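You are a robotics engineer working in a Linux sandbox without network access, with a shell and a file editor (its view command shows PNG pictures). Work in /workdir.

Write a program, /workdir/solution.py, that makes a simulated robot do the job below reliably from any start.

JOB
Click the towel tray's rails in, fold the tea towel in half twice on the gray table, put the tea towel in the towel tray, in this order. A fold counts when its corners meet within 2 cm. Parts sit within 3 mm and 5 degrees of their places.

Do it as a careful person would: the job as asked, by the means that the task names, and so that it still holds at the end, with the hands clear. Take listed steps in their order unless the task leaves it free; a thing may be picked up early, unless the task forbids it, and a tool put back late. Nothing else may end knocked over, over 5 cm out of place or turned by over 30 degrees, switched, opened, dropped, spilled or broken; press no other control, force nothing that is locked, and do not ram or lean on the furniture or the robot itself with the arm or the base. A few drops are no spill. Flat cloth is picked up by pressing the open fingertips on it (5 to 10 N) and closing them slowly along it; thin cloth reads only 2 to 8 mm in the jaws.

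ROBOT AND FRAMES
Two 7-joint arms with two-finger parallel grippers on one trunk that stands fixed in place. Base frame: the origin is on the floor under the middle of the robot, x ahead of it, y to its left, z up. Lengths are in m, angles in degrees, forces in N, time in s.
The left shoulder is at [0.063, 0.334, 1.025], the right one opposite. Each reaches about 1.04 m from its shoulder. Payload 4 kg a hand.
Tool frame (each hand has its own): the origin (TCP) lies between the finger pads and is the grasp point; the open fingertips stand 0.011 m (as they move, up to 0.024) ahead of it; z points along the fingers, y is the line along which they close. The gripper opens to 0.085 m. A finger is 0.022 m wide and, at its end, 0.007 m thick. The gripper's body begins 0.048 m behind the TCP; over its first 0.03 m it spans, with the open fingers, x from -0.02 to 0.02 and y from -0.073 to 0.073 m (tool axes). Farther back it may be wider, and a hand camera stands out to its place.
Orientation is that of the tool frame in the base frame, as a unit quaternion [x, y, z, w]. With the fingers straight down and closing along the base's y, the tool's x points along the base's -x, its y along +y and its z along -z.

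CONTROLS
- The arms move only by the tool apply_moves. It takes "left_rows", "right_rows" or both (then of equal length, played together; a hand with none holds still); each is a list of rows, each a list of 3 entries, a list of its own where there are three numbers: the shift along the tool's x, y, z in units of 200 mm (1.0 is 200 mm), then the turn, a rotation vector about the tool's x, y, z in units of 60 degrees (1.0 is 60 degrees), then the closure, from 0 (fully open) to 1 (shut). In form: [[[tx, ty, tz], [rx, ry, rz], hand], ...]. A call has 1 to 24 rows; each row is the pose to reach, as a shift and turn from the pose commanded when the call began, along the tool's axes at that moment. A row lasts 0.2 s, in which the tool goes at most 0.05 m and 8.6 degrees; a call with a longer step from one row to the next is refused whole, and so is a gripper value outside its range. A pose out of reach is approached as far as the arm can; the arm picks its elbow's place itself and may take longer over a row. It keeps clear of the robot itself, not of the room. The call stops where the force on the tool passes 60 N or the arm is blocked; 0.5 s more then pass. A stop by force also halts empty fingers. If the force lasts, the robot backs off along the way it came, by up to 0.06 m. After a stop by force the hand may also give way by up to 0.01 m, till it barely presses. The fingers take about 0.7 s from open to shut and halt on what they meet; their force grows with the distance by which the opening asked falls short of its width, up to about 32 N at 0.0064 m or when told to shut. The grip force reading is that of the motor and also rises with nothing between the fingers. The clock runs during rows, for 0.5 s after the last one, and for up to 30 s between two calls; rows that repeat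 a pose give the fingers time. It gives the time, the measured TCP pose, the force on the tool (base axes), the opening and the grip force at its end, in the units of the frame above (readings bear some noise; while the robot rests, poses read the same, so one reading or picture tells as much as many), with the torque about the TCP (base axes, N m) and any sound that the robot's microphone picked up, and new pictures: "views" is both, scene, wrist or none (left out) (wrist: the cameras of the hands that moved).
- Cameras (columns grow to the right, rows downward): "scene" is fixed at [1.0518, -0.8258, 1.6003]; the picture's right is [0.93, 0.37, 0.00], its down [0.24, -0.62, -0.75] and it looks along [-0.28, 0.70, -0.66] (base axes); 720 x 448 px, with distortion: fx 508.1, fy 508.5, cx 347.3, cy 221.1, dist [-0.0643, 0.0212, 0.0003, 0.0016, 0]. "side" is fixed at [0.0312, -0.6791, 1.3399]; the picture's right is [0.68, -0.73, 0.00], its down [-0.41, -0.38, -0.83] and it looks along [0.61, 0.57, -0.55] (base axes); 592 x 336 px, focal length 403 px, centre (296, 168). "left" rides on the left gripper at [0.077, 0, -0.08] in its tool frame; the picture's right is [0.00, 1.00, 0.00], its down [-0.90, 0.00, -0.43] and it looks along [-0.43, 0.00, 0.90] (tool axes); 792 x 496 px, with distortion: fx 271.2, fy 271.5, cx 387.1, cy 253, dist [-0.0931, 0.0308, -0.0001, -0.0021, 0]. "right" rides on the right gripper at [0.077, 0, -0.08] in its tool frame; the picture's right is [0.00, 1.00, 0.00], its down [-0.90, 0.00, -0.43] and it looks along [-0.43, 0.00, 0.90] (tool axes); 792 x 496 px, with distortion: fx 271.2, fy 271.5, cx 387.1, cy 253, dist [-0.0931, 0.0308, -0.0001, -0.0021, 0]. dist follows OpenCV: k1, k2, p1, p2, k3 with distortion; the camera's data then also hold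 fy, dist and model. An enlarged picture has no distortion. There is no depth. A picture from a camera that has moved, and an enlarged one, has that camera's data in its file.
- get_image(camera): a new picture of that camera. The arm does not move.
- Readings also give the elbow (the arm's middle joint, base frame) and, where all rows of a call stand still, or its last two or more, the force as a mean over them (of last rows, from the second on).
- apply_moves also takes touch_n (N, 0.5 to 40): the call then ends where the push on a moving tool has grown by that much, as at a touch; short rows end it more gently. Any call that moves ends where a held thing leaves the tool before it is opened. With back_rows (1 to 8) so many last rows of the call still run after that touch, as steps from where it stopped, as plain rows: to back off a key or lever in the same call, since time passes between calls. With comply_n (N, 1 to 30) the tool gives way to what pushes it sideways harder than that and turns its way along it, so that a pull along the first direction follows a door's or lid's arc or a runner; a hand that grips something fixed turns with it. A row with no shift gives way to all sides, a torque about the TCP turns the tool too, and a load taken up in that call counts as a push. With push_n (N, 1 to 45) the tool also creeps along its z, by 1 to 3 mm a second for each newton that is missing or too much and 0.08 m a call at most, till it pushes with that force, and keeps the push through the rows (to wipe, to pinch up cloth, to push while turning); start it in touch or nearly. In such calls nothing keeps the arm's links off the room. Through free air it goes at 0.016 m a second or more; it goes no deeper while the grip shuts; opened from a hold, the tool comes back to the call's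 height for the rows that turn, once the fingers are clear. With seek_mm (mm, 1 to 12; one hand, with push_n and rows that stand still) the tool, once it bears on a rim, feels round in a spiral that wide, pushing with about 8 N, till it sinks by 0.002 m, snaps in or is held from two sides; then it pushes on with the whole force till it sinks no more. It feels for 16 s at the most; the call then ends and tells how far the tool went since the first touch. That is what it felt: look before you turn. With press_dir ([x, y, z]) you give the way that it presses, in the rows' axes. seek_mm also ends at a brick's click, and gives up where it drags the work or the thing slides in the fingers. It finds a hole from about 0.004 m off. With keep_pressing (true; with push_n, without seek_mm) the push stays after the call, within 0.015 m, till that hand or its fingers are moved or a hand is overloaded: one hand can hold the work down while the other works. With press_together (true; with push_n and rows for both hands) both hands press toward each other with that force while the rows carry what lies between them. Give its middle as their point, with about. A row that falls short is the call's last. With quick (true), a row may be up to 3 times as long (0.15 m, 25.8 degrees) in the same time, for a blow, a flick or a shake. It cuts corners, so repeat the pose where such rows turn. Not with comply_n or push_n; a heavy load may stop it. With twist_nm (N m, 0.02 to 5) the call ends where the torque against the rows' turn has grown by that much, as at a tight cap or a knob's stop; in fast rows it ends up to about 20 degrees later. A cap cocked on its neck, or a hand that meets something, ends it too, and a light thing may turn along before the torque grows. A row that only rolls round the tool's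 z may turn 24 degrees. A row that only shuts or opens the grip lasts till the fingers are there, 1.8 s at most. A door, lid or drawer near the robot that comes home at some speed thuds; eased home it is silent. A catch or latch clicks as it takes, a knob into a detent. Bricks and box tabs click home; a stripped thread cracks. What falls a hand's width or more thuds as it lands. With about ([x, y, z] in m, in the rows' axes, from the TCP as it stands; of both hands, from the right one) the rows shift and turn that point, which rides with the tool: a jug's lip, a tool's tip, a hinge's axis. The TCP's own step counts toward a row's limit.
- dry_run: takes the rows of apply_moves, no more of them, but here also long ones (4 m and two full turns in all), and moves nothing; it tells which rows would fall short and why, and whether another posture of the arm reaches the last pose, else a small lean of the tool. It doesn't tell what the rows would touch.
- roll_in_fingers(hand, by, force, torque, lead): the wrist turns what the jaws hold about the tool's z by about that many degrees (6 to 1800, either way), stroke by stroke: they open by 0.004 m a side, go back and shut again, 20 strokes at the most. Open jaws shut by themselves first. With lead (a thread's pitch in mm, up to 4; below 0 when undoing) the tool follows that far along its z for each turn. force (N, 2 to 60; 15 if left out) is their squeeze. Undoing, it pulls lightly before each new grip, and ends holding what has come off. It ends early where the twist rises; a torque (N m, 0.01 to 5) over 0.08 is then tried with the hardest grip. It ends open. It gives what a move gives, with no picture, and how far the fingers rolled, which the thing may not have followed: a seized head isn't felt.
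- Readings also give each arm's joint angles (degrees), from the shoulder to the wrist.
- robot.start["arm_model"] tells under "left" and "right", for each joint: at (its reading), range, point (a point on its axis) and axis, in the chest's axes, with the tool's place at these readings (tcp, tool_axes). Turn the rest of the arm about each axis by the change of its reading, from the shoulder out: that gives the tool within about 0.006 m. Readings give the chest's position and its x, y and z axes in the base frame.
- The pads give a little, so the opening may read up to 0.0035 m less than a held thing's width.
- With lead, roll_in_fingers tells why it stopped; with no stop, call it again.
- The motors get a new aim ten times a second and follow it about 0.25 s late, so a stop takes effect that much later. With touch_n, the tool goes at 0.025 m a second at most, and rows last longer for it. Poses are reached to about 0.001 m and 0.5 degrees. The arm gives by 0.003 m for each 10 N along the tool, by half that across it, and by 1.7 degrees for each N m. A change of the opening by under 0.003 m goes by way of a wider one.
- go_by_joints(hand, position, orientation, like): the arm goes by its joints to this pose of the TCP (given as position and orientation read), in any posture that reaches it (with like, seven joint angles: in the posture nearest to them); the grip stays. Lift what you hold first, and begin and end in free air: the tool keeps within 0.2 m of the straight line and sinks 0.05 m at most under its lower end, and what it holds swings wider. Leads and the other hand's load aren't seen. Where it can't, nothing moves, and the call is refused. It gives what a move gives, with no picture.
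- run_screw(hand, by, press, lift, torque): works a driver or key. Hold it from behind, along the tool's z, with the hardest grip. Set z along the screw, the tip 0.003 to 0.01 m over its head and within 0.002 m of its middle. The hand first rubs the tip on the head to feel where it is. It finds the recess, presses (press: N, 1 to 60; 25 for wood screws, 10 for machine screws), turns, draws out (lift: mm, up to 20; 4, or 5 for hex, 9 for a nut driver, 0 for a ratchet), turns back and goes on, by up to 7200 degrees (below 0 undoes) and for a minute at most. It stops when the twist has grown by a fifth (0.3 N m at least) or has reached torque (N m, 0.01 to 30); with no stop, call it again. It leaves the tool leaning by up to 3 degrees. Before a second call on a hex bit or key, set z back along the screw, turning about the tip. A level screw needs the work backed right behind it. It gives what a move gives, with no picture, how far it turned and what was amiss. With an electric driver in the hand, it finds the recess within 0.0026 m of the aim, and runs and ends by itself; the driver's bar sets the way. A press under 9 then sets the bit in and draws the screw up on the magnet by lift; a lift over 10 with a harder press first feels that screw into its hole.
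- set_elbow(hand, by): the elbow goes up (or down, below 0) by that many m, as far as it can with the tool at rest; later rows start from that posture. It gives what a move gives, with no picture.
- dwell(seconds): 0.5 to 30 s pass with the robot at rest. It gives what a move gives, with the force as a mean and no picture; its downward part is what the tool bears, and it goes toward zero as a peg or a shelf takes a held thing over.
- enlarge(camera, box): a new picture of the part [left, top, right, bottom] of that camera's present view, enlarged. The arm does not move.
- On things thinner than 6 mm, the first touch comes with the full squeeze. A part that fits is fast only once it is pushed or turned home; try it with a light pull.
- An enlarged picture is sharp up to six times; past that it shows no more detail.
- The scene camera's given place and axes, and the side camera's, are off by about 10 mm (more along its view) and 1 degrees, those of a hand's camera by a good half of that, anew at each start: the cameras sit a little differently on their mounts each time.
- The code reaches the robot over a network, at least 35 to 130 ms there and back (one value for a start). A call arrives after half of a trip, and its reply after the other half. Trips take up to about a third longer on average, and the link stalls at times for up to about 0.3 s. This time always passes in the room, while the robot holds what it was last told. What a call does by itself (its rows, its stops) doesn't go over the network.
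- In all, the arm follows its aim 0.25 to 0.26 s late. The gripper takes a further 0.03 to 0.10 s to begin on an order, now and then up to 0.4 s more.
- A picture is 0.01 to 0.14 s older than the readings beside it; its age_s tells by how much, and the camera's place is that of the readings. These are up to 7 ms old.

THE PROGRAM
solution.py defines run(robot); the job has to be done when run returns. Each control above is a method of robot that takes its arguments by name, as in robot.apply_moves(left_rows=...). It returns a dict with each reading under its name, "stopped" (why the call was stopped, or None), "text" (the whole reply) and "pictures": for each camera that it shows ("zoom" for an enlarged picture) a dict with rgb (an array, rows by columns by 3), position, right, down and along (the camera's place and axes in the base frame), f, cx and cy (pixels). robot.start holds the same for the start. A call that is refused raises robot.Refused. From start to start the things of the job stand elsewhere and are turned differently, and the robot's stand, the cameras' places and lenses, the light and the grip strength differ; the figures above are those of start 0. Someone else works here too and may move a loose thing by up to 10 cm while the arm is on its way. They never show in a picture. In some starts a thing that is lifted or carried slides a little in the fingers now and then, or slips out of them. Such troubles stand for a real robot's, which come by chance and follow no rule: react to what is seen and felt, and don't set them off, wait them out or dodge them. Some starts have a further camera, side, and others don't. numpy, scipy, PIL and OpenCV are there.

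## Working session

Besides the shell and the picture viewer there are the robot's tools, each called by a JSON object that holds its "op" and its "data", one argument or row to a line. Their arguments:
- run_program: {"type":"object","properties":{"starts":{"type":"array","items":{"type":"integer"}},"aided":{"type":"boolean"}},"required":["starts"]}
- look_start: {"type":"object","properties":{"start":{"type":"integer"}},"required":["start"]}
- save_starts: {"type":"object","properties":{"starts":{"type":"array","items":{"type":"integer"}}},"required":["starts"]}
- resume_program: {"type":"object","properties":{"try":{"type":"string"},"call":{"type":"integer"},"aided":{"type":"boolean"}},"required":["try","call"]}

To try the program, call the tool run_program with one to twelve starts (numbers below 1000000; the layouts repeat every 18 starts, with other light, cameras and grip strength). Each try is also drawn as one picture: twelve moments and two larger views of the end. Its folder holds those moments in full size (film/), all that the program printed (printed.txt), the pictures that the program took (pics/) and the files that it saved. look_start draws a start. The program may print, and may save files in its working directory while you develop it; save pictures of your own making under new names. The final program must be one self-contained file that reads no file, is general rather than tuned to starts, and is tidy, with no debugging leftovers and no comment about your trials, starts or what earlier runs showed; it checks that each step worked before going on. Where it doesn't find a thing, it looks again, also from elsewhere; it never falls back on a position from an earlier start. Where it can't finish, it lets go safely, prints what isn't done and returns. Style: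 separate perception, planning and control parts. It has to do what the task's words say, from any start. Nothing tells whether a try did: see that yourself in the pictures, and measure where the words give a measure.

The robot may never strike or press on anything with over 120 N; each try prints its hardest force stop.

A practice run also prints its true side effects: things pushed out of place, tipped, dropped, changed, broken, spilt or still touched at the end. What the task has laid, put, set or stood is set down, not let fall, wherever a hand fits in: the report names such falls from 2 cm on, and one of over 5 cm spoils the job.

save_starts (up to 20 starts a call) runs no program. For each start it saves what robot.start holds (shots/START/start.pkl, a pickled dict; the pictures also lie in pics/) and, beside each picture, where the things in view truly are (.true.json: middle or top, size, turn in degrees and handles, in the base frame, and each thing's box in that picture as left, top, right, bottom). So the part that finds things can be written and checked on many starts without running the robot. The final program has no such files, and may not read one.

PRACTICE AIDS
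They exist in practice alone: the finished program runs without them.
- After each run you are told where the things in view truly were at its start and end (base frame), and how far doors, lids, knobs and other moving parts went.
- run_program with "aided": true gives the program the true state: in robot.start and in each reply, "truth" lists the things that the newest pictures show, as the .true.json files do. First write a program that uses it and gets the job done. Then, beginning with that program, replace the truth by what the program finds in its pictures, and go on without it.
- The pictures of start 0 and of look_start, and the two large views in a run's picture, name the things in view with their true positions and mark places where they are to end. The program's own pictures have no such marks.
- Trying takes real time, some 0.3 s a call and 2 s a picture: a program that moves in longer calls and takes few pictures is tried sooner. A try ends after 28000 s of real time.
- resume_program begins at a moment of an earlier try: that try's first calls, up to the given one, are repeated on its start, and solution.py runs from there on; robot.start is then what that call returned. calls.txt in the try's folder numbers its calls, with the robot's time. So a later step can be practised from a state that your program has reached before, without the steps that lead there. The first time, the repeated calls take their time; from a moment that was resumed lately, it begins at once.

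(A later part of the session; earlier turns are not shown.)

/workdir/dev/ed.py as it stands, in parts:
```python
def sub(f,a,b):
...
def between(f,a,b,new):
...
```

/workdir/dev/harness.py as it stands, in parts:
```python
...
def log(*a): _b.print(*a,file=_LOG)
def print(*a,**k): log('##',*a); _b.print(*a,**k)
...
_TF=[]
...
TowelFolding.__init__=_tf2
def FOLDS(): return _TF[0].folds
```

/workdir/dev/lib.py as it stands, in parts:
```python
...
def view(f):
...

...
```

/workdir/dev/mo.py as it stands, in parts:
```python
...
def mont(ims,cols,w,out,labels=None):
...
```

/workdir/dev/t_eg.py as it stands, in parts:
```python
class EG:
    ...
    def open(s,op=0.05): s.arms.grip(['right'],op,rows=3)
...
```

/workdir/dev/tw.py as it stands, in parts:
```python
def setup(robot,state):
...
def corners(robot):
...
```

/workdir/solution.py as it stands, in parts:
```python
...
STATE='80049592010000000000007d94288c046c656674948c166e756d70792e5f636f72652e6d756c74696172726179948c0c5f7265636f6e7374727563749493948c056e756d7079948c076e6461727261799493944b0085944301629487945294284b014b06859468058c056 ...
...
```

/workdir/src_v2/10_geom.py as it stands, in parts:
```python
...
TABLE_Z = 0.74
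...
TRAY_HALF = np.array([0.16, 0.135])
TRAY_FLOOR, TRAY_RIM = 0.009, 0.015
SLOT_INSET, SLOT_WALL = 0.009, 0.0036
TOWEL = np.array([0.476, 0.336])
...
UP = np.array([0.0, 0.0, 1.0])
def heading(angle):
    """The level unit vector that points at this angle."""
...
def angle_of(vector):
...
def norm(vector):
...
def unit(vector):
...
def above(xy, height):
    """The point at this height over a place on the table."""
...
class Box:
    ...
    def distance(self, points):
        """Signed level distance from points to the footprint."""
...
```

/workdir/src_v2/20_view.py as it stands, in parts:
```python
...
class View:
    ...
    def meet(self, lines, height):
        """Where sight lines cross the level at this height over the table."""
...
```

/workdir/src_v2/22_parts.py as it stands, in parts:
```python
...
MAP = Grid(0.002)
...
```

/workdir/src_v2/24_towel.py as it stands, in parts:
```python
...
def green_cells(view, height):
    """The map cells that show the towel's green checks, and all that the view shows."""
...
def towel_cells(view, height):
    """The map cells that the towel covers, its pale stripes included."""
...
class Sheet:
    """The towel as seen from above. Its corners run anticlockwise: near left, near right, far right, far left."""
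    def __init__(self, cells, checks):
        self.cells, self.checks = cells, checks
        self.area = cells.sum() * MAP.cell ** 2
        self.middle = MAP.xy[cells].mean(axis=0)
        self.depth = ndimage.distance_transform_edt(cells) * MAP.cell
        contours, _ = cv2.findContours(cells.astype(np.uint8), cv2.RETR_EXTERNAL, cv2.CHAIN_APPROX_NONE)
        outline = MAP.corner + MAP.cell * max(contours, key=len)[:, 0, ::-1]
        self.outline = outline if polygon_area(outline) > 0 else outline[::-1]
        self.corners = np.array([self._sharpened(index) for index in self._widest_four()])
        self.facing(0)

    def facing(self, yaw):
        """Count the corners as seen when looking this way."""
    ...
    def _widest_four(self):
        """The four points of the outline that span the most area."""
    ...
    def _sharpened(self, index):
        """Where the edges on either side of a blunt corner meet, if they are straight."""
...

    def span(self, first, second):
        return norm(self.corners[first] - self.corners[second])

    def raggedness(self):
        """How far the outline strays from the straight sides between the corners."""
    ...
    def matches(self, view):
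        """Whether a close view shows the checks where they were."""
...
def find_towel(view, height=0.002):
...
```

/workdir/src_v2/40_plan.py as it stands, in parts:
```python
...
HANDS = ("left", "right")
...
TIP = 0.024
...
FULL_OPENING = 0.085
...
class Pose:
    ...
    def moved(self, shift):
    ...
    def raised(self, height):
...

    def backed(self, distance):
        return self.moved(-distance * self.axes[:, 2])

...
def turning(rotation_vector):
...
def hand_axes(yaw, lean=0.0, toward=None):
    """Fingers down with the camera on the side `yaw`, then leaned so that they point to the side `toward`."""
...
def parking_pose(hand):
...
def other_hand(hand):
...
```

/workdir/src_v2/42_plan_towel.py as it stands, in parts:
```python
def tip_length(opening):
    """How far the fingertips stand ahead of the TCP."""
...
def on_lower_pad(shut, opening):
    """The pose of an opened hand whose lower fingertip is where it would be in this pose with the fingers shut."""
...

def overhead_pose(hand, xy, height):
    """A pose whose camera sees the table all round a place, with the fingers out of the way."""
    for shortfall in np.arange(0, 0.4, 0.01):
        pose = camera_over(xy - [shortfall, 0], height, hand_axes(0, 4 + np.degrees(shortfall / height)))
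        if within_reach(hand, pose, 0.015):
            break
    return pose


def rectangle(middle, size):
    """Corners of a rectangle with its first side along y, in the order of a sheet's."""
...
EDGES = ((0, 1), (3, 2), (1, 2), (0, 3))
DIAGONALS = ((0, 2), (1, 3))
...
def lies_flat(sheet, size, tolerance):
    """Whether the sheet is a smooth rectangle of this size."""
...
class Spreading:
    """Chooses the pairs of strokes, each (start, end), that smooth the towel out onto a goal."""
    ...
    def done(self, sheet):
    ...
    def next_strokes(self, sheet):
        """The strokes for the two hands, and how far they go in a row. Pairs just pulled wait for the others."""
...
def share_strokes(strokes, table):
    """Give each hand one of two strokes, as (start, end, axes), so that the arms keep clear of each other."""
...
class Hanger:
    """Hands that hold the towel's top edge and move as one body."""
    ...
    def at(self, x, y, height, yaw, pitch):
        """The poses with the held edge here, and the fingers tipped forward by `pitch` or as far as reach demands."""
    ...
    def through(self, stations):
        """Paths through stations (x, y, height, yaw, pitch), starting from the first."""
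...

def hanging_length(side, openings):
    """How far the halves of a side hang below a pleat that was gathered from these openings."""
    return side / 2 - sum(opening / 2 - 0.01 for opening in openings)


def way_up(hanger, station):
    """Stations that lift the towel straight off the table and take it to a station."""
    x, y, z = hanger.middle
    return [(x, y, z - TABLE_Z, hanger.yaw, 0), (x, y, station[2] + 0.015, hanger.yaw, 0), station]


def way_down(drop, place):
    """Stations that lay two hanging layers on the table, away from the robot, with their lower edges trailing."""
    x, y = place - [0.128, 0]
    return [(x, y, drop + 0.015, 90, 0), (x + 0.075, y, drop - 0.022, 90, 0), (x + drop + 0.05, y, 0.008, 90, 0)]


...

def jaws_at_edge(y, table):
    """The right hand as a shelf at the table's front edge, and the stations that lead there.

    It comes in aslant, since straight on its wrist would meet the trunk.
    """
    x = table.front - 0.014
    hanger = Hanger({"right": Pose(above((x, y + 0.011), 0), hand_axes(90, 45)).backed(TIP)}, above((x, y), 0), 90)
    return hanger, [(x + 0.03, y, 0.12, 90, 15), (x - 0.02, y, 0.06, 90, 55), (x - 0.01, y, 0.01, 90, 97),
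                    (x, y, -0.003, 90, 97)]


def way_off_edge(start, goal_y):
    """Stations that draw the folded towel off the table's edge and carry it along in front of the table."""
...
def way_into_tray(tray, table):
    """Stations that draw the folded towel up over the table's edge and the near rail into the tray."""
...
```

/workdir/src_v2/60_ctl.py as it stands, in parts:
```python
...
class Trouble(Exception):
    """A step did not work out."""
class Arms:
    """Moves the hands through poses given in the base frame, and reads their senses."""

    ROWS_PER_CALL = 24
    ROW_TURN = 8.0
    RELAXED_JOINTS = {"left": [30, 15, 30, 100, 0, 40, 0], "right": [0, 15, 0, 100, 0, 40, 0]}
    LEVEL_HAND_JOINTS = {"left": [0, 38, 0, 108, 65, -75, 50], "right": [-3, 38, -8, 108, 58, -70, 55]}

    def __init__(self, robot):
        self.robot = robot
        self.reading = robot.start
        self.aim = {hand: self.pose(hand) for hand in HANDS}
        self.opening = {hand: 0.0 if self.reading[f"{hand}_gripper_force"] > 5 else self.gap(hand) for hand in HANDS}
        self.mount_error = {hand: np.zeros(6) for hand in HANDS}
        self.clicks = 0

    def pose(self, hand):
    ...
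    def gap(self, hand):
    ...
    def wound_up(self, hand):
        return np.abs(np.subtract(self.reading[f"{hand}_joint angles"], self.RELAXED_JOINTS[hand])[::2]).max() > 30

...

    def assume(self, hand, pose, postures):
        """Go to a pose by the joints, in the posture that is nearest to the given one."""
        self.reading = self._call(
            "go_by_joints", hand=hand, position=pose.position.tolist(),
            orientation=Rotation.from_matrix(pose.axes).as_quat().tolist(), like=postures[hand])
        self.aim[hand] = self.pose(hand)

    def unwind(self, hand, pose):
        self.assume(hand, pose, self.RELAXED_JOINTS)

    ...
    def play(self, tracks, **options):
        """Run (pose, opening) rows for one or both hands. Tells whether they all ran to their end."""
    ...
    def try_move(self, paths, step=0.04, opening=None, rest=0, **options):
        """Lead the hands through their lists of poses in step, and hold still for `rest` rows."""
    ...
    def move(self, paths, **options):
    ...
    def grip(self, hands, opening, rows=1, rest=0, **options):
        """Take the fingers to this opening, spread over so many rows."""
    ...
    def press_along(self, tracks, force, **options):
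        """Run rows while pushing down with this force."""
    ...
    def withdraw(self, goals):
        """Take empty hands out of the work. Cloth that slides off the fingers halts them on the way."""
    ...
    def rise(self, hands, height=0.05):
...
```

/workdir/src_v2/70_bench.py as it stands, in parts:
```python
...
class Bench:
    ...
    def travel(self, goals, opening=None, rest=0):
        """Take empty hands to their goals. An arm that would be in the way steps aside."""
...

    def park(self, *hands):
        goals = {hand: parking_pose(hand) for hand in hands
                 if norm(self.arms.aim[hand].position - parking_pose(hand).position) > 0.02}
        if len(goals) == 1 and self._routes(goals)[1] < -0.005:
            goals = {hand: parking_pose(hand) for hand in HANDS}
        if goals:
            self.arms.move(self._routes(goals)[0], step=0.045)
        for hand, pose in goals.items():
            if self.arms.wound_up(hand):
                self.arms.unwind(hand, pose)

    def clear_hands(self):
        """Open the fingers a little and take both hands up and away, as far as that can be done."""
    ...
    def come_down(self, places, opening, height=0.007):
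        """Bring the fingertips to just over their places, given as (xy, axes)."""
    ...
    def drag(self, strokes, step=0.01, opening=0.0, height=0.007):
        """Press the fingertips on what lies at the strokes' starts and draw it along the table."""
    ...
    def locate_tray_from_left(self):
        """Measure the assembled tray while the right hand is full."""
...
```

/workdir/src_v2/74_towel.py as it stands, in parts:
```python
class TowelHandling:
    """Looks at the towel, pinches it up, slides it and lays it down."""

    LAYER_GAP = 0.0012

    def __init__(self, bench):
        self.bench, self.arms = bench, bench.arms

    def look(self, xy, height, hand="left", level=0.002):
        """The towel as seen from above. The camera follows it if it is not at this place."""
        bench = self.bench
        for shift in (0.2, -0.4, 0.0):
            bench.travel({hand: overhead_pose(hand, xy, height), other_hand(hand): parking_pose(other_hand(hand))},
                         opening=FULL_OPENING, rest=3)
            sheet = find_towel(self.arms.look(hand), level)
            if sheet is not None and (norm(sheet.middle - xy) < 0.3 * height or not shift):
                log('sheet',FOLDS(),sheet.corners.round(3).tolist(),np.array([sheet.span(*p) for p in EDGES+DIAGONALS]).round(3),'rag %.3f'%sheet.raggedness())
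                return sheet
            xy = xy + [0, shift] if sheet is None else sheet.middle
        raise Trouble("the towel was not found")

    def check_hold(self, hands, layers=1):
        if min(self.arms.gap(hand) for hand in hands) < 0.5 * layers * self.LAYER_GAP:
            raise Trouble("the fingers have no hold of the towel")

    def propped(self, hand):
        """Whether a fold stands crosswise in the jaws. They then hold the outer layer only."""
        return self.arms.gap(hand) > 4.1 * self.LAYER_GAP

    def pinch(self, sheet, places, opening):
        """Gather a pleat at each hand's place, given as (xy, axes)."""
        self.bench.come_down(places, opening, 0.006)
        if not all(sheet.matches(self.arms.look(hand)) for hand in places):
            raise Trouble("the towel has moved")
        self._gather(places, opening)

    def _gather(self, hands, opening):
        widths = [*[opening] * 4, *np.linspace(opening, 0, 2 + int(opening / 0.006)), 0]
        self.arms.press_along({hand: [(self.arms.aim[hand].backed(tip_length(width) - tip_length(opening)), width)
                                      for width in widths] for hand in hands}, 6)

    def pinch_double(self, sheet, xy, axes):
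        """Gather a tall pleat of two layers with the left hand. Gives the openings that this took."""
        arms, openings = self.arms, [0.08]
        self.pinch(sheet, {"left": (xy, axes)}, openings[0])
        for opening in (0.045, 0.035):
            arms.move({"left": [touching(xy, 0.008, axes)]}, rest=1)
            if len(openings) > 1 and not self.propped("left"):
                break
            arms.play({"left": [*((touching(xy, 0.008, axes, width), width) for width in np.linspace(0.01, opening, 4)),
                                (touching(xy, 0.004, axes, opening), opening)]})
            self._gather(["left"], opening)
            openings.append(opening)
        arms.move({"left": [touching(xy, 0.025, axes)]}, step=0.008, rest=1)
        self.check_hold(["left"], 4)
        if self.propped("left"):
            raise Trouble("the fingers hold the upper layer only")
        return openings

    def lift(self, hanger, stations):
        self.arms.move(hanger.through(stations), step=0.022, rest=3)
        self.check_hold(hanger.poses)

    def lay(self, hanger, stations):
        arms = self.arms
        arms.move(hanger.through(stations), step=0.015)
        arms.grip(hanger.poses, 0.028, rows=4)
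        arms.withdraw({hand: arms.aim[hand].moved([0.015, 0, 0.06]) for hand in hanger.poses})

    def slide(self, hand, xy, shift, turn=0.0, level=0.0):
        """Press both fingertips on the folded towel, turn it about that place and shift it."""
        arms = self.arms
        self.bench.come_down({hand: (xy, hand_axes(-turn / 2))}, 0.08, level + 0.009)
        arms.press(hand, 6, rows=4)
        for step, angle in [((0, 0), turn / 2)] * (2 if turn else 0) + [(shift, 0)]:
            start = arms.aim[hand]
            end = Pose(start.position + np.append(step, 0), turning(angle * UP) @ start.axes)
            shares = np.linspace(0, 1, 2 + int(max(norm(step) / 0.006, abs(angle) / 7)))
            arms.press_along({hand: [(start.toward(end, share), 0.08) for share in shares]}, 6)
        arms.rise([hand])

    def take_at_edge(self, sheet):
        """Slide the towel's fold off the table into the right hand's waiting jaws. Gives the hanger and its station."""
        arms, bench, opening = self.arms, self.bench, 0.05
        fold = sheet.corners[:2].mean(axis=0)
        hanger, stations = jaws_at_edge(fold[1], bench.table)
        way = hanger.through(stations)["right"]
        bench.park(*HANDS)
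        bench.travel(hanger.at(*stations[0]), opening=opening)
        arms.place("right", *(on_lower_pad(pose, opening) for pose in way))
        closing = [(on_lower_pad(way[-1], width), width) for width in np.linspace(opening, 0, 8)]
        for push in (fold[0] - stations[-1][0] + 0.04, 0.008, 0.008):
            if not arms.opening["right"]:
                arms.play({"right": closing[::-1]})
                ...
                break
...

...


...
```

```bash
cd /workdir && PYTHONPATH=dev python3 - <<'E'
from ed import *
sub('40_plan.py','''    def backed(self, distance):''','''    def swung(self, xy, angle):
        """The pose turned about the upright axis through a place."""
        turn, pivot = turning(angle * UP), above(xy, 0)
        return Pose(pivot + turn @ (self.position - pivot), turn @ self.axes)

    def backed(self, distance):''')
# perception
sub('24_towel.py','''        self.corners = np.array([self._sharpened(index) for index in self._widest_four()])''','''        self.corners = np.array([self._sharpened(index) for index in self._widest_four()])''')
sub('24_towel.py','''    def span(self, first, second):''','''    def between(self, first, second):
        return (self.corners[first] + self.corners[second]) / 2

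    def span(self, first, second):''')
s=open('/workdir/src/24_towel.py').read().rstrip('\n')+'''


def far_corners(view, beyond):
    """The right and left corner of the towel's end that lies on the table beyond some x."""
    cells = towel_cells(view, 0.002) & (MAP.xy[..., 0] > beyond)
    return Sheet(cells, None).corners[2:] if cells.sum() * MAP.cell ** 2 > 0.008 else None


'''
open('/workdir/src/24_towel.py','w').write(s)
# planning
sub('42_plan_towel.py','def overhead_pose(hand, xy, height):','def overhead_pose(hand, xy, height, yaw=0.0):')
sub('42_plan_towel.py','hand_axes(0, 4 + np.degrees(shortfall / height)))','turning([0, -np.degrees(shortfall / height), 0]) @ hand_axes(yaw, 4))')
between('42_plan_towel.py','SIZES = ','EDGES = ','''STRIP, PACKET = TOWEL * [1, 0.5], TOWEL[::-1] / 2
OVERHANG = 0.03


def towel_lane(tray):
    """The y at which the towel is worked on: between the arms, and clear of the tray."""
    return max(0.0, tray.xy[1] + TRAY_HALF[1] + 0.055 + TOWEL[0] / 2)


''')
between('42_plan_towel.py','def hanging_length','def way_up','')
between('42_plan_towel.py','def way_down','def jaws_at_edge','''def way_down(drop, x, y):
    """Stations that lay two hanging layers on the table, away from the robot, with their lower edges trailing."""
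    return [(x, y, drop + 0.015, 90, 0), (x + 0.075, y, drop - 0.022, 90, 0), (x + drop + 0.05, y, 0.008, 90, 0)]


def strip_holds(middle, yaw):
    """Where and how the fingertips bear on the strip, so that the arms stay apart as they turn it straight ahead."""
    return {"left": (middle + 0.15 * heading(yaw), hand_axes(yaw - 30, 28)),
            "right": (middle - 0.175 * heading(yaw), hand_axes(yaw - 45, 12, yaw + 45))}


def jaws_at_corners(y, table):
    """Both hands as shelves for the corners of the strip's overhanging end, and the stations that lead there.

    They pass in front of the end and come up from below, since it droops.
    """
    x = table.front - 0.012
    hanger = Hanger({hand: Pose(above((x, y + 0.058 * side), 0), hand_axes(-90 * side, 60)).backed(TIP)
                     for hand, side in zip(HANDS, (1, -1))}, above((x, y), 0), 90)
    return hanger, [(x + ahead, y, height, 90, 82)
                    for ahead, height in ((0.2, 0.3), (-0.025, 0.06), (-0.03, -0.03), (0, -0.03), (0, -0.001))]


def way_up_from_edge(start):
    """Stations that raise the strip's end, and draw half of the strip up with it."""
    x, y = start[:2]
    return [start, *((x + ahead, y, height, 90, pitch) for ahead, height, pitch in (
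        (-0.015, 0.04, 55), (-0.035, 0.1, 20), (-0.064, 0.17, 0), (-0.044, 0.235, 0), (0.036, 0.235, 0)))]


def way_onto_end(right, left):
    """Stations that lay the held end on the one with these corners. The last one brushes the released end flat."""
    yaw = angle_of(left - right)
    return [(*((left + right) / 2 + ahead * heading(yaw - 90)), height, yaw, 0)
            for ahead, height in ((-0.105, 0.08), (-0.03, 0.022), (0.01, 0.024))]


''')
open('/workdir/src/74_towel.py','w').write('''class TowelHandling:
    """Looks at the towel, takes hold of it, slides it and lays it down."""

    LAYER_GAP = 0.0012
    SHELF_OPENING = 0.05

    def __init__(self, bench):
        self.bench, self.arms = bench, bench.arms

    def look(self, xy, height, hand="left", yaw=0.0, level=0.002):
        """The towel as seen from above. The camera follows it if it is not at this place."""
        bench = self.bench
        for shift in (0.2, -0.4, 0.0):
            bench.travel({hand: overhead_pose(hand, xy, height, yaw), other_hand(hand): parking_pose(other_hand(hand))},
                         opening=FULL_OPENING, rest=3)
            sheet = find_towel(self.arms.look(hand), level)
            if sheet is not None and (norm(sheet.middle - xy) < 0.3 * height or not shift):
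                log('sheet',FOLDS(),sheet.corners.round(3).tolist(),np.array([sheet.span(*p) for p in EDGES+DIAGONALS]).round(3),'rag %.3f'%sheet.raggedness())
                return sheet
            xy = xy + [0, shift] if sheet is None else sheet.middle
        raise Trouble("the towel was not found")

    def far_end(self):
        """The corners of the end that lies beyond the raised hands. Each camera sees the one on the other side."""
        ends = [far_corners(self.arms.look(hand), self.arms.aim[hand].position[0] + 0.08) for hand in HANDS]
        if ends[0] is None or ends[1] is None:
            raise Trouble("the towel's far end was not found")
        return ends[0][0], ends[1][1]

    def check_hold(self, hands, layers=1):
        if min(self.arms.gap(hand) for hand in hands) < 0.5 * layers * self.LAYER_GAP:
            raise Trouble("the fingers have no hold of the towel")

    def propped(self, hand):
        """Whether a fold stands crosswise in the jaws. They then hold the outer layer only."""
        return self.arms.gap(hand) > 4.1 * self.LAYER_GAP

    def pinch(self, sheet, places, opening):
        """Gather a pleat at each hand's place, given as (xy, axes)."""
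        self.bench.come_down(places, opening, 0.006)
        if not all(sheet.matches(self.arms.look(hand)) for hand in places):
            raise Trouble("the towel has moved")
        widths = [*[opening] * 4, *np.linspace(opening, 0, 2 + int(opening / 0.006)), 0]
        self.arms.press_along({hand: [(self.arms.aim[hand].backed(tip_length(width) - tip_length(opening)), width)
                                      for width in widths] for hand in places}, 6)
        self.check_hold(places, 2)

    def lift(self, hanger, stations, step=0.022):
        self.arms.move(hanger.through(stations), step=step, rest=3)
        self.check_hold(hanger.poses)

    def lay(self, hanger, stations):
        self.arms.move(hanger.through(stations), step=0.015)
        self.arms.grip(hanger.poses, 0.028, rows=4)

    def lift_off(self, hands):
        self.arms.withdraw({hand: self.arms.aim[hand].moved([0.015, 0, 0.06]) for hand in hands})

    def slide(self, places, opening, pivot, shift, turn=0.0):
        """Press the fingertips on the folded towel at their places, and shift it while turning it about a pivot."""
        arms = self.arms
        self.bench.come_down(places, opening, 0.009)
        arms.press_along({hand: [(arms.aim[hand], opening)] * 4 for hand in places}, 5.5)
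        shares = np.linspace(0, 1, 2 + int(max(norm(shift) / 0.006, abs(turn) / 2.4)))
        arms.press_along({hand: [(arms.aim[hand].swung(pivot, share * turn).moved(share * np.append(shift, 0)), opening)
                                 for share in shares] for hand in places}, 5.5)
        arms.rise(places)

    def slide_packet(self, xy, shift, turn=0.0):
        self.slide({"left": (xy, hand_axes(-turn / 2))}, 0.08, xy, shift, turn)

    def _shelve(self, hanger, stations):
        """Paths that lead the lower fingertips of the opened hands through these stations."""
        return {hand: [on_lower_pad(pose, self.SHELF_OPENING) for pose in path]
                for hand, path in hanger.through(stations).items()}

    def _bite(self, poses):
        """Rows that shut the upper fingers onto the lower ones, which stay where they are."""
        return {hand: [(on_lower_pad(pose, width), width) for width in np.linspace(self.SHELF_OPENING, 0, 8)]
                for hand, pose in poses.items()}

    def take_corners(self, sheet):
        """Take the corners of the strip's overhanging end. Gives the hanger and its station."""
        arms = self.arms
        hanger, stations = jaws_at_corners(sheet.between(0, 1)[1], self.bench.table)
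        self.bench.park(*HANDS)
        arms.grip(HANDS, self.SHELF_OPENING)
        for hand, pose in hanger.at(*stations[0]).items():
            arms.assume(hand, on_lower_pad(pose, self.SHELF_OPENING), arms.SIDEWAYS)
        arms.move(self._shelve(hanger, stations), step=0.015, rest=2)
        arms.play(self._bite(hanger.at(*stations[-1])))
        self.check_hold(HANDS, 3)
        return hanger, stations[-1]

    def take_at_edge(self, sheet):
        """Slide the packet's fold off the table into the right hand's waiting jaws. Gives the hanger and its station."""
        arms, bench = self.arms, self.bench
        fold = sheet.between(0, 1)
        hanger, stations = jaws_at_edge(fold[1], bench.table)
        bench.park(*HANDS)
        bench.travel(hanger.at(*stations[0]), opening=self.SHELF_OPENING)
        arms.place("right", *self._shelve(hanger, stations)["right"])
        bite = self._bite(hanger.at(*stations[-1]))
        for push in (fold[0] - stations[-1][0] + 0.04, 0.008, 0.008):
            if not arms.opening["right"]:
                arms.play({"right": bite["right"][::-1]})
            self.slide_packet(fold + [0.14, 0], [-push, 0])
            arms.play(bite)
            if not self.propped("right"):
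                break
        bench.park("left")
        self.check_hold(["right"], 4)
        return hanger, stations[-1]

    def let_go(self):
        """Lay what the hands still hold on the table, and take them away."""
        arms, table = self.arms, self.bench.table
        holding = [hand for hand in HANDS if arms.opening[hand] == 0 and arms.gap(hand) > self.LAYER_GAP / 2
                   and arms.aim[hand].position[2] > TABLE_Z + 0.04]
        with suppress(Trouble):
            if holding:
                ahead = max(0, table.front + 0.12 - min(arms.aim[hand].position[0] for hand in holding))
                arms.try_move({hand: [arms.aim[hand].moved([ahead, 0, 0])] for hand in holding}, step=0.02, touch_n=8)
                arms.try_move({hand: [arms.aim[hand].raised(TABLE_Z + 0.04 - arms.aim[hand].position[2])]
                               for hand in holding}, step=0.02, touch_n=5)
        self.bench.clear_hands()


class TowelFolding:
    """Spreads the towel, folds it to a strip and then to a packet, and lays that in the tray.

    For the first fold the towel is lifted along its middle line, so that its halves hang together.
    A pinch from above gets only the top layer, so after that the towel is taken where it overhangs the table.
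    """

    ATTEMPTS = 6
    STROKES = 26

    def __init__(self, bench):
        self.bench, self.arms, self.hands = bench, bench.arms, TowelHandling(bench)
        self.step = self._fold_lengthwise

    def run(self):
        for _ in range(self.ATTEMPTS):
            try:
                while self.step:
                    self.step()
                break
            except Trouble as trouble:
                print(f"Towel: {trouble}; looking again.")
                self.hands.let_go()
        else:
            raise Trouble("the towel is not in the tray" if self.step == self._put_in_tray else "it is not folded twice")
        self._check_tray()

    def _ahead(self, distance):
        """The place in the towel's lane that lies this far from the table's front edge."""
        return np.array([self.bench.table.front + distance, towel_lane(self.bench.tray)])

    def _start_over(self, reason):
        self.step = self._fold_lengthwise
        return Trouble(reason)

    def _drag(self, strokes, step):
        plan = share_strokes(strokes, self.bench.table)
        if plan:
            self.bench.drag(plan, step)

    def _spread(self):
        place = self._ahead(0.035 + TOWEL[1] / 2)
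        spreading = Spreading(rectangle(place, TOWEL))
        for _ in range(self.STROKES):
            sheet = self.hands.look(place + [0.01, 0], 0.43)
            if spreading.done(sheet):
                return sheet
            self._drag(*spreading.next_strokes(sheet))
            log('pull',spreading.pulled[-1] or ('sweep',spreading.swept[-1]))
        raise Trouble("the towel would not lie flat")

    def _fold_lengthwise(self):
        arms, hands, opening = self.arms, self.hands, 0.045
        sheet = self._spread()
        left, right = sheet.between(0, 3), sheet.between(1, 2)
        line = unit(left - right)
        hands.pinch(sheet, {"left": (left - 0.014 * line, hand_axes(angle_of(-line))),
                            "right": (right + 0.014 * line, hand_axes(angle_of(line)))}, opening)
        ease = 0.0015 * np.append(line, 0)
        hanger = Hanger({"left": arms.pose("left").moved(-ease), "right": arms.pose("right").moved(ease)},
                        above((left + right) / 2, 0.002), angle_of(line))
        laying = way_down((TOWEL[1] - opening) / 2 + 0.01, *self._ahead(0))
        hands.lift(hanger, way_up(hanger, laying[0]))
        hands.lay(hanger, laying)
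        self.step = self._turn_strip
        hands.lift_off(HANDS)

    def _slide_end_over_edge(self, sheet):
        """Slide the strip so that it points straight ahead and overhangs the table. Tells whether it had to."""
        middle = sheet.between(2, 3) - TOWEL[0] / 2 * heading(sheet.yaw)
        shift = self._ahead(TOWEL[0] / 2 - OVERHANG) - middle
        amiss = abs(sheet.yaw) > 2.5 or abs(shift[0]) > 0.006 or abs(shift[1]) > 0.02
        if amiss:
            self.hands.slide(strip_holds(middle, sheet.yaw), 0.0, middle, shift, -sheet.yaw)
        return amiss

    def _turn_strip(self):
        """Check the first fold, draw the strip straight by its ends if need be, and give it a quarter turn."""
        place = self._ahead(0.128)
        for _ in range(3):
            sheet = self.hands.look(place + [0.02, 0], 0.33)
            if lies_flat(sheet, STRIP, 0.018) and norm(sheet.middle - place) < 0.04:
                self.step = self._fold_across
                self._slide_end_over_edge(sheet.facing(90))
                return
            self._drag([(end + 0.03 * unit(sheet.middle - end), place + [0, side * (TOWEL[0] / 2 - 0.026)])
                        for end, side in ((sheet.between(0, 3), 1), (sheet.between(1, 2), -1))], 0.012)
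        raise self._start_over("the corners of the first fold do not meet")

    def _strip_at_edge(self):
        for _ in range(4):
            sheet = self.hands.look(self._ahead(0.185), 0.36, yaw=-90)
            if not lies_flat(sheet, STRIP[::-1] - [0, 0.012], 0.022):
                break
            if not self._slide_end_over_edge(sheet):
                return sheet
        raise self._start_over("the strip does not lie straight")

    def _fold_across(self):
        hands = self.hands
        hanger, station = hands.take_corners(self._strip_at_edge())
        lifting = way_up_from_edge(station)
        hands.lift(hanger, lifting, step=0.015)
        laying = way_onto_end(*hands.far_end())
        hands.lay(hanger, lifting[-1:] + laying[:-1])
        self.step = self._put_in_tray
        self.arms.try_move(hanger.through(laying[-2:]), step=0.012)
        self.bench.park(*HANDS)

    def _packet_at_edge(self):
        """Check the second fold, and slide the packet till that fold lies along the table's front edge."""
        goal = np.array([self.bench.table.front + 0.005 + PACKET[1] / 2, 0.08])
        for _ in range(4):
            sheet = self.hands.look(goal + [0.06, -0.02], 0.33)
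            if not lies_flat(sheet, PACKET, 0.022):
                raise self._start_over("the corners of the second fold do not meet")
            if abs(sheet.yaw) < 4 and abs(sheet.middle[0] - goal[0]) < 0.012 and abs(sheet.middle[1] - goal[1]) < 0.03:
                return sheet
            self.hands.slide_packet(sheet.middle, goal - sheet.middle, -sheet.yaw)
        raise Trouble("the towel would not slide to the table's edge")

    def _put_in_tray(self):
        bench, hands = self.bench, self.hands
        hanger, station = hands.take_at_edge(self._packet_at_edge())
        lifting = way_off_edge(station, bench.tray.xy[1])
        hands.lift(hanger, lifting)
        bench.locate_tray_from_left()
        hands.lay(hanger, lifting[-1:] + way_into_tray(bench.tray, bench.table))
        self.step = None
        hands.lift_off(["right"])

    def _check_tray(self):
        """The outline of the towel is too large or askew unless its corners meet."""
        tray = self.bench.tray
        sheet = self.hands.look(tray.xy + [0.02, 0], 0.33, "right", level=TRAY_FLOOR + 0.004)
        if tray.distance(sheet.outline).max() > -SLOT_INSET:
            raise Trouble("the towel hangs over a rail")
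        if not lies_flat(sheet, PACKET, 0.022):
            raise Trouble("the corners no longer meet")


''')
# control
sub('60_ctl.py','''    RELAXED_JOINTS = {"left"''','''    RELAXED = {"left"''')
sub('60_ctl.py','LEVEL_HAND_JOINTS','SIDEWAYS')
sub('60_ctl.py','self.RELAXED_JOINTS[hand]','self.RELAXED[hand]')
sub('60_ctl.py','self.assume(hand, pose, self.RELAXED_JOINTS)','self.assume(hand, pose, self.RELAXED)')
sub('60_ctl.py','''    def assume(self, hand, pose, postures):
        """Go to a pose by the joints, in the posture that is nearest to the given one."""''','''    def assume(self, hand, pose, posture):
        """Go to a pose by the joints, ending as near as can be to the joint angles of a posture."""''')
sub('60_ctl.py','''like=postures[hand])
        self.aim[hand] = self.pose(hand)''','''like=posture[hand])
        self.aim[hand], self.posture[hand] = self.pose(hand), posture''')
sub('60_ctl.py','''        self.clicks = 0
''','''        self.posture = {hand: self.RELAXED for hand in HANDS}
        self.clicks = 0
''')
sub('70_bench.py','''    def park(self, *hands):
''','''    def _stand_down(self):
        """Hands that work from the sides draw back, rise, and go home by the joints."""
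        arms = self.arms
        hands = [hand for hand in HANDS if arms.posture[hand] is arms.SIDEWAYS]
        if hands:
            arms.withdraw({hand: arms.aim[hand].backed(0.06) for hand in hands})
            arms.rise(hands, 0.08)
            arms.move({hand: [Pose(above((0.66, arms.aim[hand].position[1]), 0.26), arms.aim[hand].axes)] for hand in hands})
        for hand in hands:
            arms.unwind(hand, parking_pose(hand))

    def park(self, *hands):
        self._stand_down()
''')
sub('../dev/harness.py','def FOLDS(): return _TF[0].folds',"def FOLDS(): return {'_fold_lengthwise':0,'_turn_strip':1,'_fold_across':1}.get(getattr(_TF[0].step,'__name__',''),2)")
E
grep -n "RELAXED_JOINTS\|SIZES\|towel_place" src/*.py dev/*.py | head
cat > dev/r_e7.py <<'E'
def run(robot):
    robot,arms,bench=setup(robot,STATE); bench.filled_seats={0,1,2,3}
    t=TowelFolding(bench); t.ATTEMPTS=1; t.step=t._turn_strip; t.run(); bench.clear_hands()
E
./mkt 059_start15 < dev/r_e7.py
```

```text
(no output)
```

{"op": "resume_program", "data": {
  "try": "059_start15",
  "call": 366,
  "aided": true
}}

```text
start 15: the program crashed; ended at 789 s after 42 calls; force stops 0; side effects: none; picture: runs/071_start15/film.png
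truly, at the start (base frame, m): long rail middle [0.678, 0.438, 0.757], turned 80.0 degrees; long rail middle [0.763, 0.352, 0.757], turned -85.0 degrees; short rail middle [0.656, 0.218, 0.757], turned 156.0 degrees; short rail middle [0.719, -0.182, 0.757], turned 30.0 degrees; tea towel middle [0.797, 0.05, 0.759], its own corners [[0.691, 0.141, 0.741], [0.729, -0.023, 0.741], [0.914, -0.037, 0.741], [0.843, 0.186, 0.741]], 24% lying open; gray table top [0.845, -0.025, 0.74], turned -90.0 degrees; towel tray top [0.71, -0.4, 0.749], turned -90.0 degrees; door lever middle [0.339, 0.572, 1.021], turned to -0.0 degrees (shut 0.0, open 40.0); towel tray middle [0.71, -0.4, 0.747], turned -90.0 degrees
truly, at the end (base frame, m): long rail middle [0.711, -0.276, 0.766], turned -90.0 degrees; long rail middle [0.71, -0.526, 0.766], turned 90.0 degrees; short rail middle [0.861, -0.402, 0.766], turned -90.0 degrees; short rail middle [0.561, -0.4, 0.766], turned 90.0 degrees; tea towel middle [0.652, -0.028, 0.748], its own corners [[0.749, 0.121, 0.743], [0.667, -0.14, 0.741], [0.704, -0.031, 0.756], [0.746, 0.116, 0.741]], 29% lying open; gray table top [0.845, -0.025, 0.74], turned -90.0 degrees; towel tray top [0.711, -0.401, 0.749], turned -90.0 degrees; towel tray middle [0.711, -0.401, 0.747], turned -90.0 degrees; door lever middle [0.339, 0.572, 1.021], turned to -0.0 degrees (shut 0.0, open 40.0)
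truly, parts that move: door lever turns from 0 (shut) to 40 (open) degrees: -0 at the start, -0 to -0 on the way, -0 at the end
Towel: the towel's far end was not found; looking again.
Traceback (most recent call last):
  File "solution.py", line 2209, in run
    t=TowelFolding(bench); t.ATTEMPTS=1; t.step=t._turn_strip; t.run(); bench.clear_hands()
                                                               ~~~~~^^
  File "solution.py", line 1900, in run
    raise Trouble("the towel is not in the tray" if self.step == self._put_in_tray else "it is not folded twice")
<run_path>.Trouble: it is not folded twice
```

```bash
cd /workdir && ./tws 071_start15; cut -c1-300 runs/071_start15/log.txt | sed 's/, /,/g' | sed -n 12,45p
```

```text
071_start15 
  p2 f1 [0.478 0.476 0.17  0.173 0.506 0.507] rag 0.004 gap 6 
  p8 f1 [0.48  0.485 0.171 0.174 0.513 0.512] rag 0.005 gap 7 
  p17 f1 [0.173 0.172 0.451 0.467 0.496 0.485] rag 0.005 gap 11 
  ## Towel: the towel's far end was not found; looking again.  
10 t=692/31  L [0.6212,0.179,0.7731] F[0.4,0.3,-0.6] g0.0 J[50,59,40,82,-9,44,-81] | R [0.6272,-0.1475,0.7693] F[-0.3,-0.6,0.3] g0.0 J[8,60,-8,62,-3,64,33] 
11 t=694/34 {'push_n': 5.5} L [0.6241,0.1804,0.7681] F[-1.5,-1.2,5.3] g0.0 J[50,60,40,81,-9,44,-81] | R [0.6268,-0.1482,0.7661] F[-0.7,0.2,5.1] g0.0 J[8,60,-8,63,-3,63,33] 
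12 t=699/56 {'push_n': 5.5} L [0.7915,0.1136,0.7679] F[-0.7,-0.2,3.8] g0.0 J[27,62,13,62,1,30,-30] | R [0.527,-0.0772,0.7661] F[-0.4,-0.1,3.6] g0.0 J[23,46,2,96,-21,33,-14] 
13 t=703/69 {'push_n': 5.5} L [0.8535,0.0264,0.7679] F[-0.8,0.1,2.4] g0.0 J[16,75,-9,32,4,44,10] | R [0.5236,0.0245,0.766] F[0.4,-0.1,3.6] g0.0 J[48,49,20,91,-30,33,-57] 
14 t=704/73  L [0.853,0.026,0.8138] F[0.1,0.3,-0.2] g0.0 J[17,72,-9,31,3,49,10] | R [0.5223,0.0237,0.8142] F[-0.9,0.0,0.2] g0.0 J[50,44,22,90,-27,39,-59] 
15 t=705/74 {'by': 0.2} L [0.8537,0.0259,0.8152] F[0.5,0.0,-0.3] g0.0 J[17,72,-9,30,3,49,10] ['left hand out of reach,approached as far as the arm can: row 1']
16 t=709/76  L [0.6657,0.0981,1.0138] F[-1.3,-0.4,0.0] g0.0853 J[13,49,-18,39,11,88,64] | R [0.5811,-0.421,1.039] F[0.7,-0.3,0.0] g0.0852 J[1,15,19,96,-16,46,24] 
17 get_image left towel [[0.941,0.107,0.743],[0.475,0.107,0.723],[0.481,0.105,0.713],[0.938,0.102,0.741]] open 0.5 top 0.748 
sheet 1 [[0.476,0.111],[0.49,-0.062],[0.941,-0.061],[0.944,0.111]] [0.173 0.172 0.451 0.467 0.496 0.485] rag 0.005
18 t=712/81  L [0.58,0.3312,1.0397] F[0.2,0.1,-0.7] g0.0853 J[0,13,0,98,0,43,0] 
19 t=714/82  L [0.5802,0.3298,1.0397] F[0.3,0.4,-0.6] g0.0853 J[19,13,24,98,-10,44,9] 
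20 t=715/83  L [0.5803,0.3297,1.0397] F[0.6,0.6,0.4] g0.0503 J[19,13,24,98,-10,44,9] | R [0.5811,-0.4211,1.039] F[-0.2,0.3,0.4] g0.0508 J[1,15,18,96,-16,46,25] 
21 t=722/88  L [0.6779,0.1002,1.0664] F[-0.4,0.1,-0.1] g0.0503 J[-4,41,0,102,71,-72,48] 
22 t=728/92  R [0.6774,-0.0509,1.0663] F[0.4,-0.7,0.7] g0.0508 J[-1,41,-4,102,67,-66,50] 
23 t=734/96  L [0.4511,0.0997,0.8274] F[-0.1,-0.1,-0.6] g0.0503 J[-8,78,0,135,70,-98,113] | R [0.4531,-0.0518,0.8249] F[-0.1,1.1,0.3] g0.0508 J[-1,78,-3,134,61,-99,114] 
24 t=737/102  L [0.4762,0.0991,0.7654] F[0.5,-0.2,-0.2] g0.0503 J[-8,85,0,124,69,-96,110] | R [0.4785,-0.0517,0.7651] F[0.0,0.9,0.8] g0.0508 J[-4,85,-6,124,62,-94,112] 
25 t=740/110  L [0.471,0.102,0.7431] F[0.5,-0.3,4.7] g0.0036 J[-8,88,0,121,70,-98,111] | R [0.4735,-0.0545,0.7406] F[0.0,0.7,0.3] g0.0101 J[-4,89,-5,121,63,-94,113] 
26 t=746/131  L [0.4647,0.1034,0.9869] F[1.0,0.6,-0.9] g0.0036 J[-5,30,1,111,113,-71,-41] | R [0.4672,-0.0553,0.9855] F[0.4,0.1,0.5] g0.0094 J[-13,32,-20,111,115,-56,-46] 
27 t=748/137  L [0.5185,0.1032,0.987] F[-0.2,-0.1,-0.3] g0.0036 J[-4,35,1,100,114,-73,-46] | R [0.5194,-0.0549,0.986] F[-0.2,0.0,-0.4] g0.0094 J[-11,36,-18,100,118,-59,-51] 
28 get_image left towel [[0.75,0.121,0.743],[0.518,0.105,0.992],[0.517,0.106,0.977],[0.747,0.116,0.741]] open 0.27 top 0.992 
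29 get_image right 
## Towel: the towel's far end was not found; looking again.
30 t=752/159 {'touch_n': 8} L [0.6143,0.1022,0.9855] F[-0.3,-1.0,-0.3] g0.0036 J[-3,45,2,79,116,-78,-56] | R [0.6162,-0.0544,0.9866] F[-0.3,1.2,-0.2] g0.0094 J[-7,46,-15,79,124,-65,-62] 
31 t=761/193 {'touch_n': 5} L [0.6147,0.1026,0.7798] F[-1.2,-0.2,2.2] g0.0036 J[-4,66,0,80,110,-68,-36] | R [0.6166,-0.0545,0.7798] F[-0.4,0.5,-0.5] g0.0094 J[-8,67,-16,80,119,-54,-41] 
32 t=763/199  L [0.6147,0.1029,0.7795] F[0.5,0.4,0.1] g0.0279 J[-4,66,0,80,110,-68,-36] 
33 t=764/205  L [0.6152,0.1544,0.8107] F[-0.3,-0.1,-0.2] g0.0279 J[-8,63,2,79,114,-73,-38] | R [0.6176,-0.107,0.8095] F[-0.4,-0.2,-0.3] g0.0094 J[-12,63,-15,81,123,-59,-43] 
34 t=766/210  L [0.615,0.1543,0.8894] F[0.2,-1.0,-0.2] g0.0279 J[-7,54,3,80,116,-77,-44] | R [0.6173,-0.1073,0.8902] F[-0.5,-0.5,-0.7] g0.0094 J[-12,55,-13,81,123,-64,-50] 
35 t=767/215  L [0.6585,0.1534,0.9998] F[0.1,0.2,-0.6] g0.0279 J[-6,50,4,65,117,-86,-62] | R [0.6612,-0.1073,0.9989] F[-0.8,-0.6,-0.3] g0.0094 J[-10,50,-12,66,127,-74,-67] 
36 t=776/240  L [0.5798,0.3299,1.0397] F[0.2,0.8,0.3] g0.0279 J[18,13,23,98,-9,44,8] 
37 go_by_joints REFUSED it found no way there; nothing moved
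38 t=777/244  R [0.6606,-0.1068,0.999] F[-0.5,-0.4,-0.3] g0.0332 J[-10,50,-12,67,127,-74,-67] 
39 t=778/245  R [0.6603,-0.1584,1.0294] F[-0.2,-0.3,0.5] g0.0332 J[-14,49,-11,63,128,-81,-68] 
40 t=780/246  R [0.6591,-0.1583,1.1106] F[0.0,0.5,-0.2] g0.0332 J[-14,45,-11,55,128,-88,-78] 
41 t=781/247  R [0.6608,-0.1576,1.0013] F[-0.4,1.4,0.8] g0.0332 J[-14,51,-12,64,128,-79,-66] 
```

```bash
cd /workdir && cut -c1-300 runs/071_start15/log.txt | tail -2; python - <<'E'
import sys; sys.path.insert(0,'dev')
from lib import *
ims=[]
for f in ('p028_left','p029_right'):
    v=view(f'runs/071_start15/{f}.pkl'); im=v.p['rgb'][:,:,::-1].copy(); im[~v.clear]=im[~v.clear]//2+np.array([0,0,60],np.uint8); ims.append(im)
    c=towel_cells(v,0.002); print(c.sum()*MAP.cell**2,(c&(MAP.xy[...,0]>0.6)).sum()*MAP.cell**2)
    ims.append(cv2.cvtColor((c[::-1,::-1]*155+green_cells(v,0.002)[0][::-1,::-1]*100).astype(np.uint8),cv2.COLOR_GRAY2BGR))
mo.mont(ims,2,800,'v/m.png',['']*4)
E
```

```text
41 t=781/247  R [0.6608,-0.1576,1.0013] F[-0.4,1.4,0.8] g0.0332 J[-14,51,-12,64,128,-79,-66] 
42 t=789/252  R [0.5799,-0.4201,1.0403] F[0.0,-0.4,-0.1] g0.0332 J[-15,14,-2,96,-6,45,16] 
0.017584 0.0
0.010404 0.010372
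```

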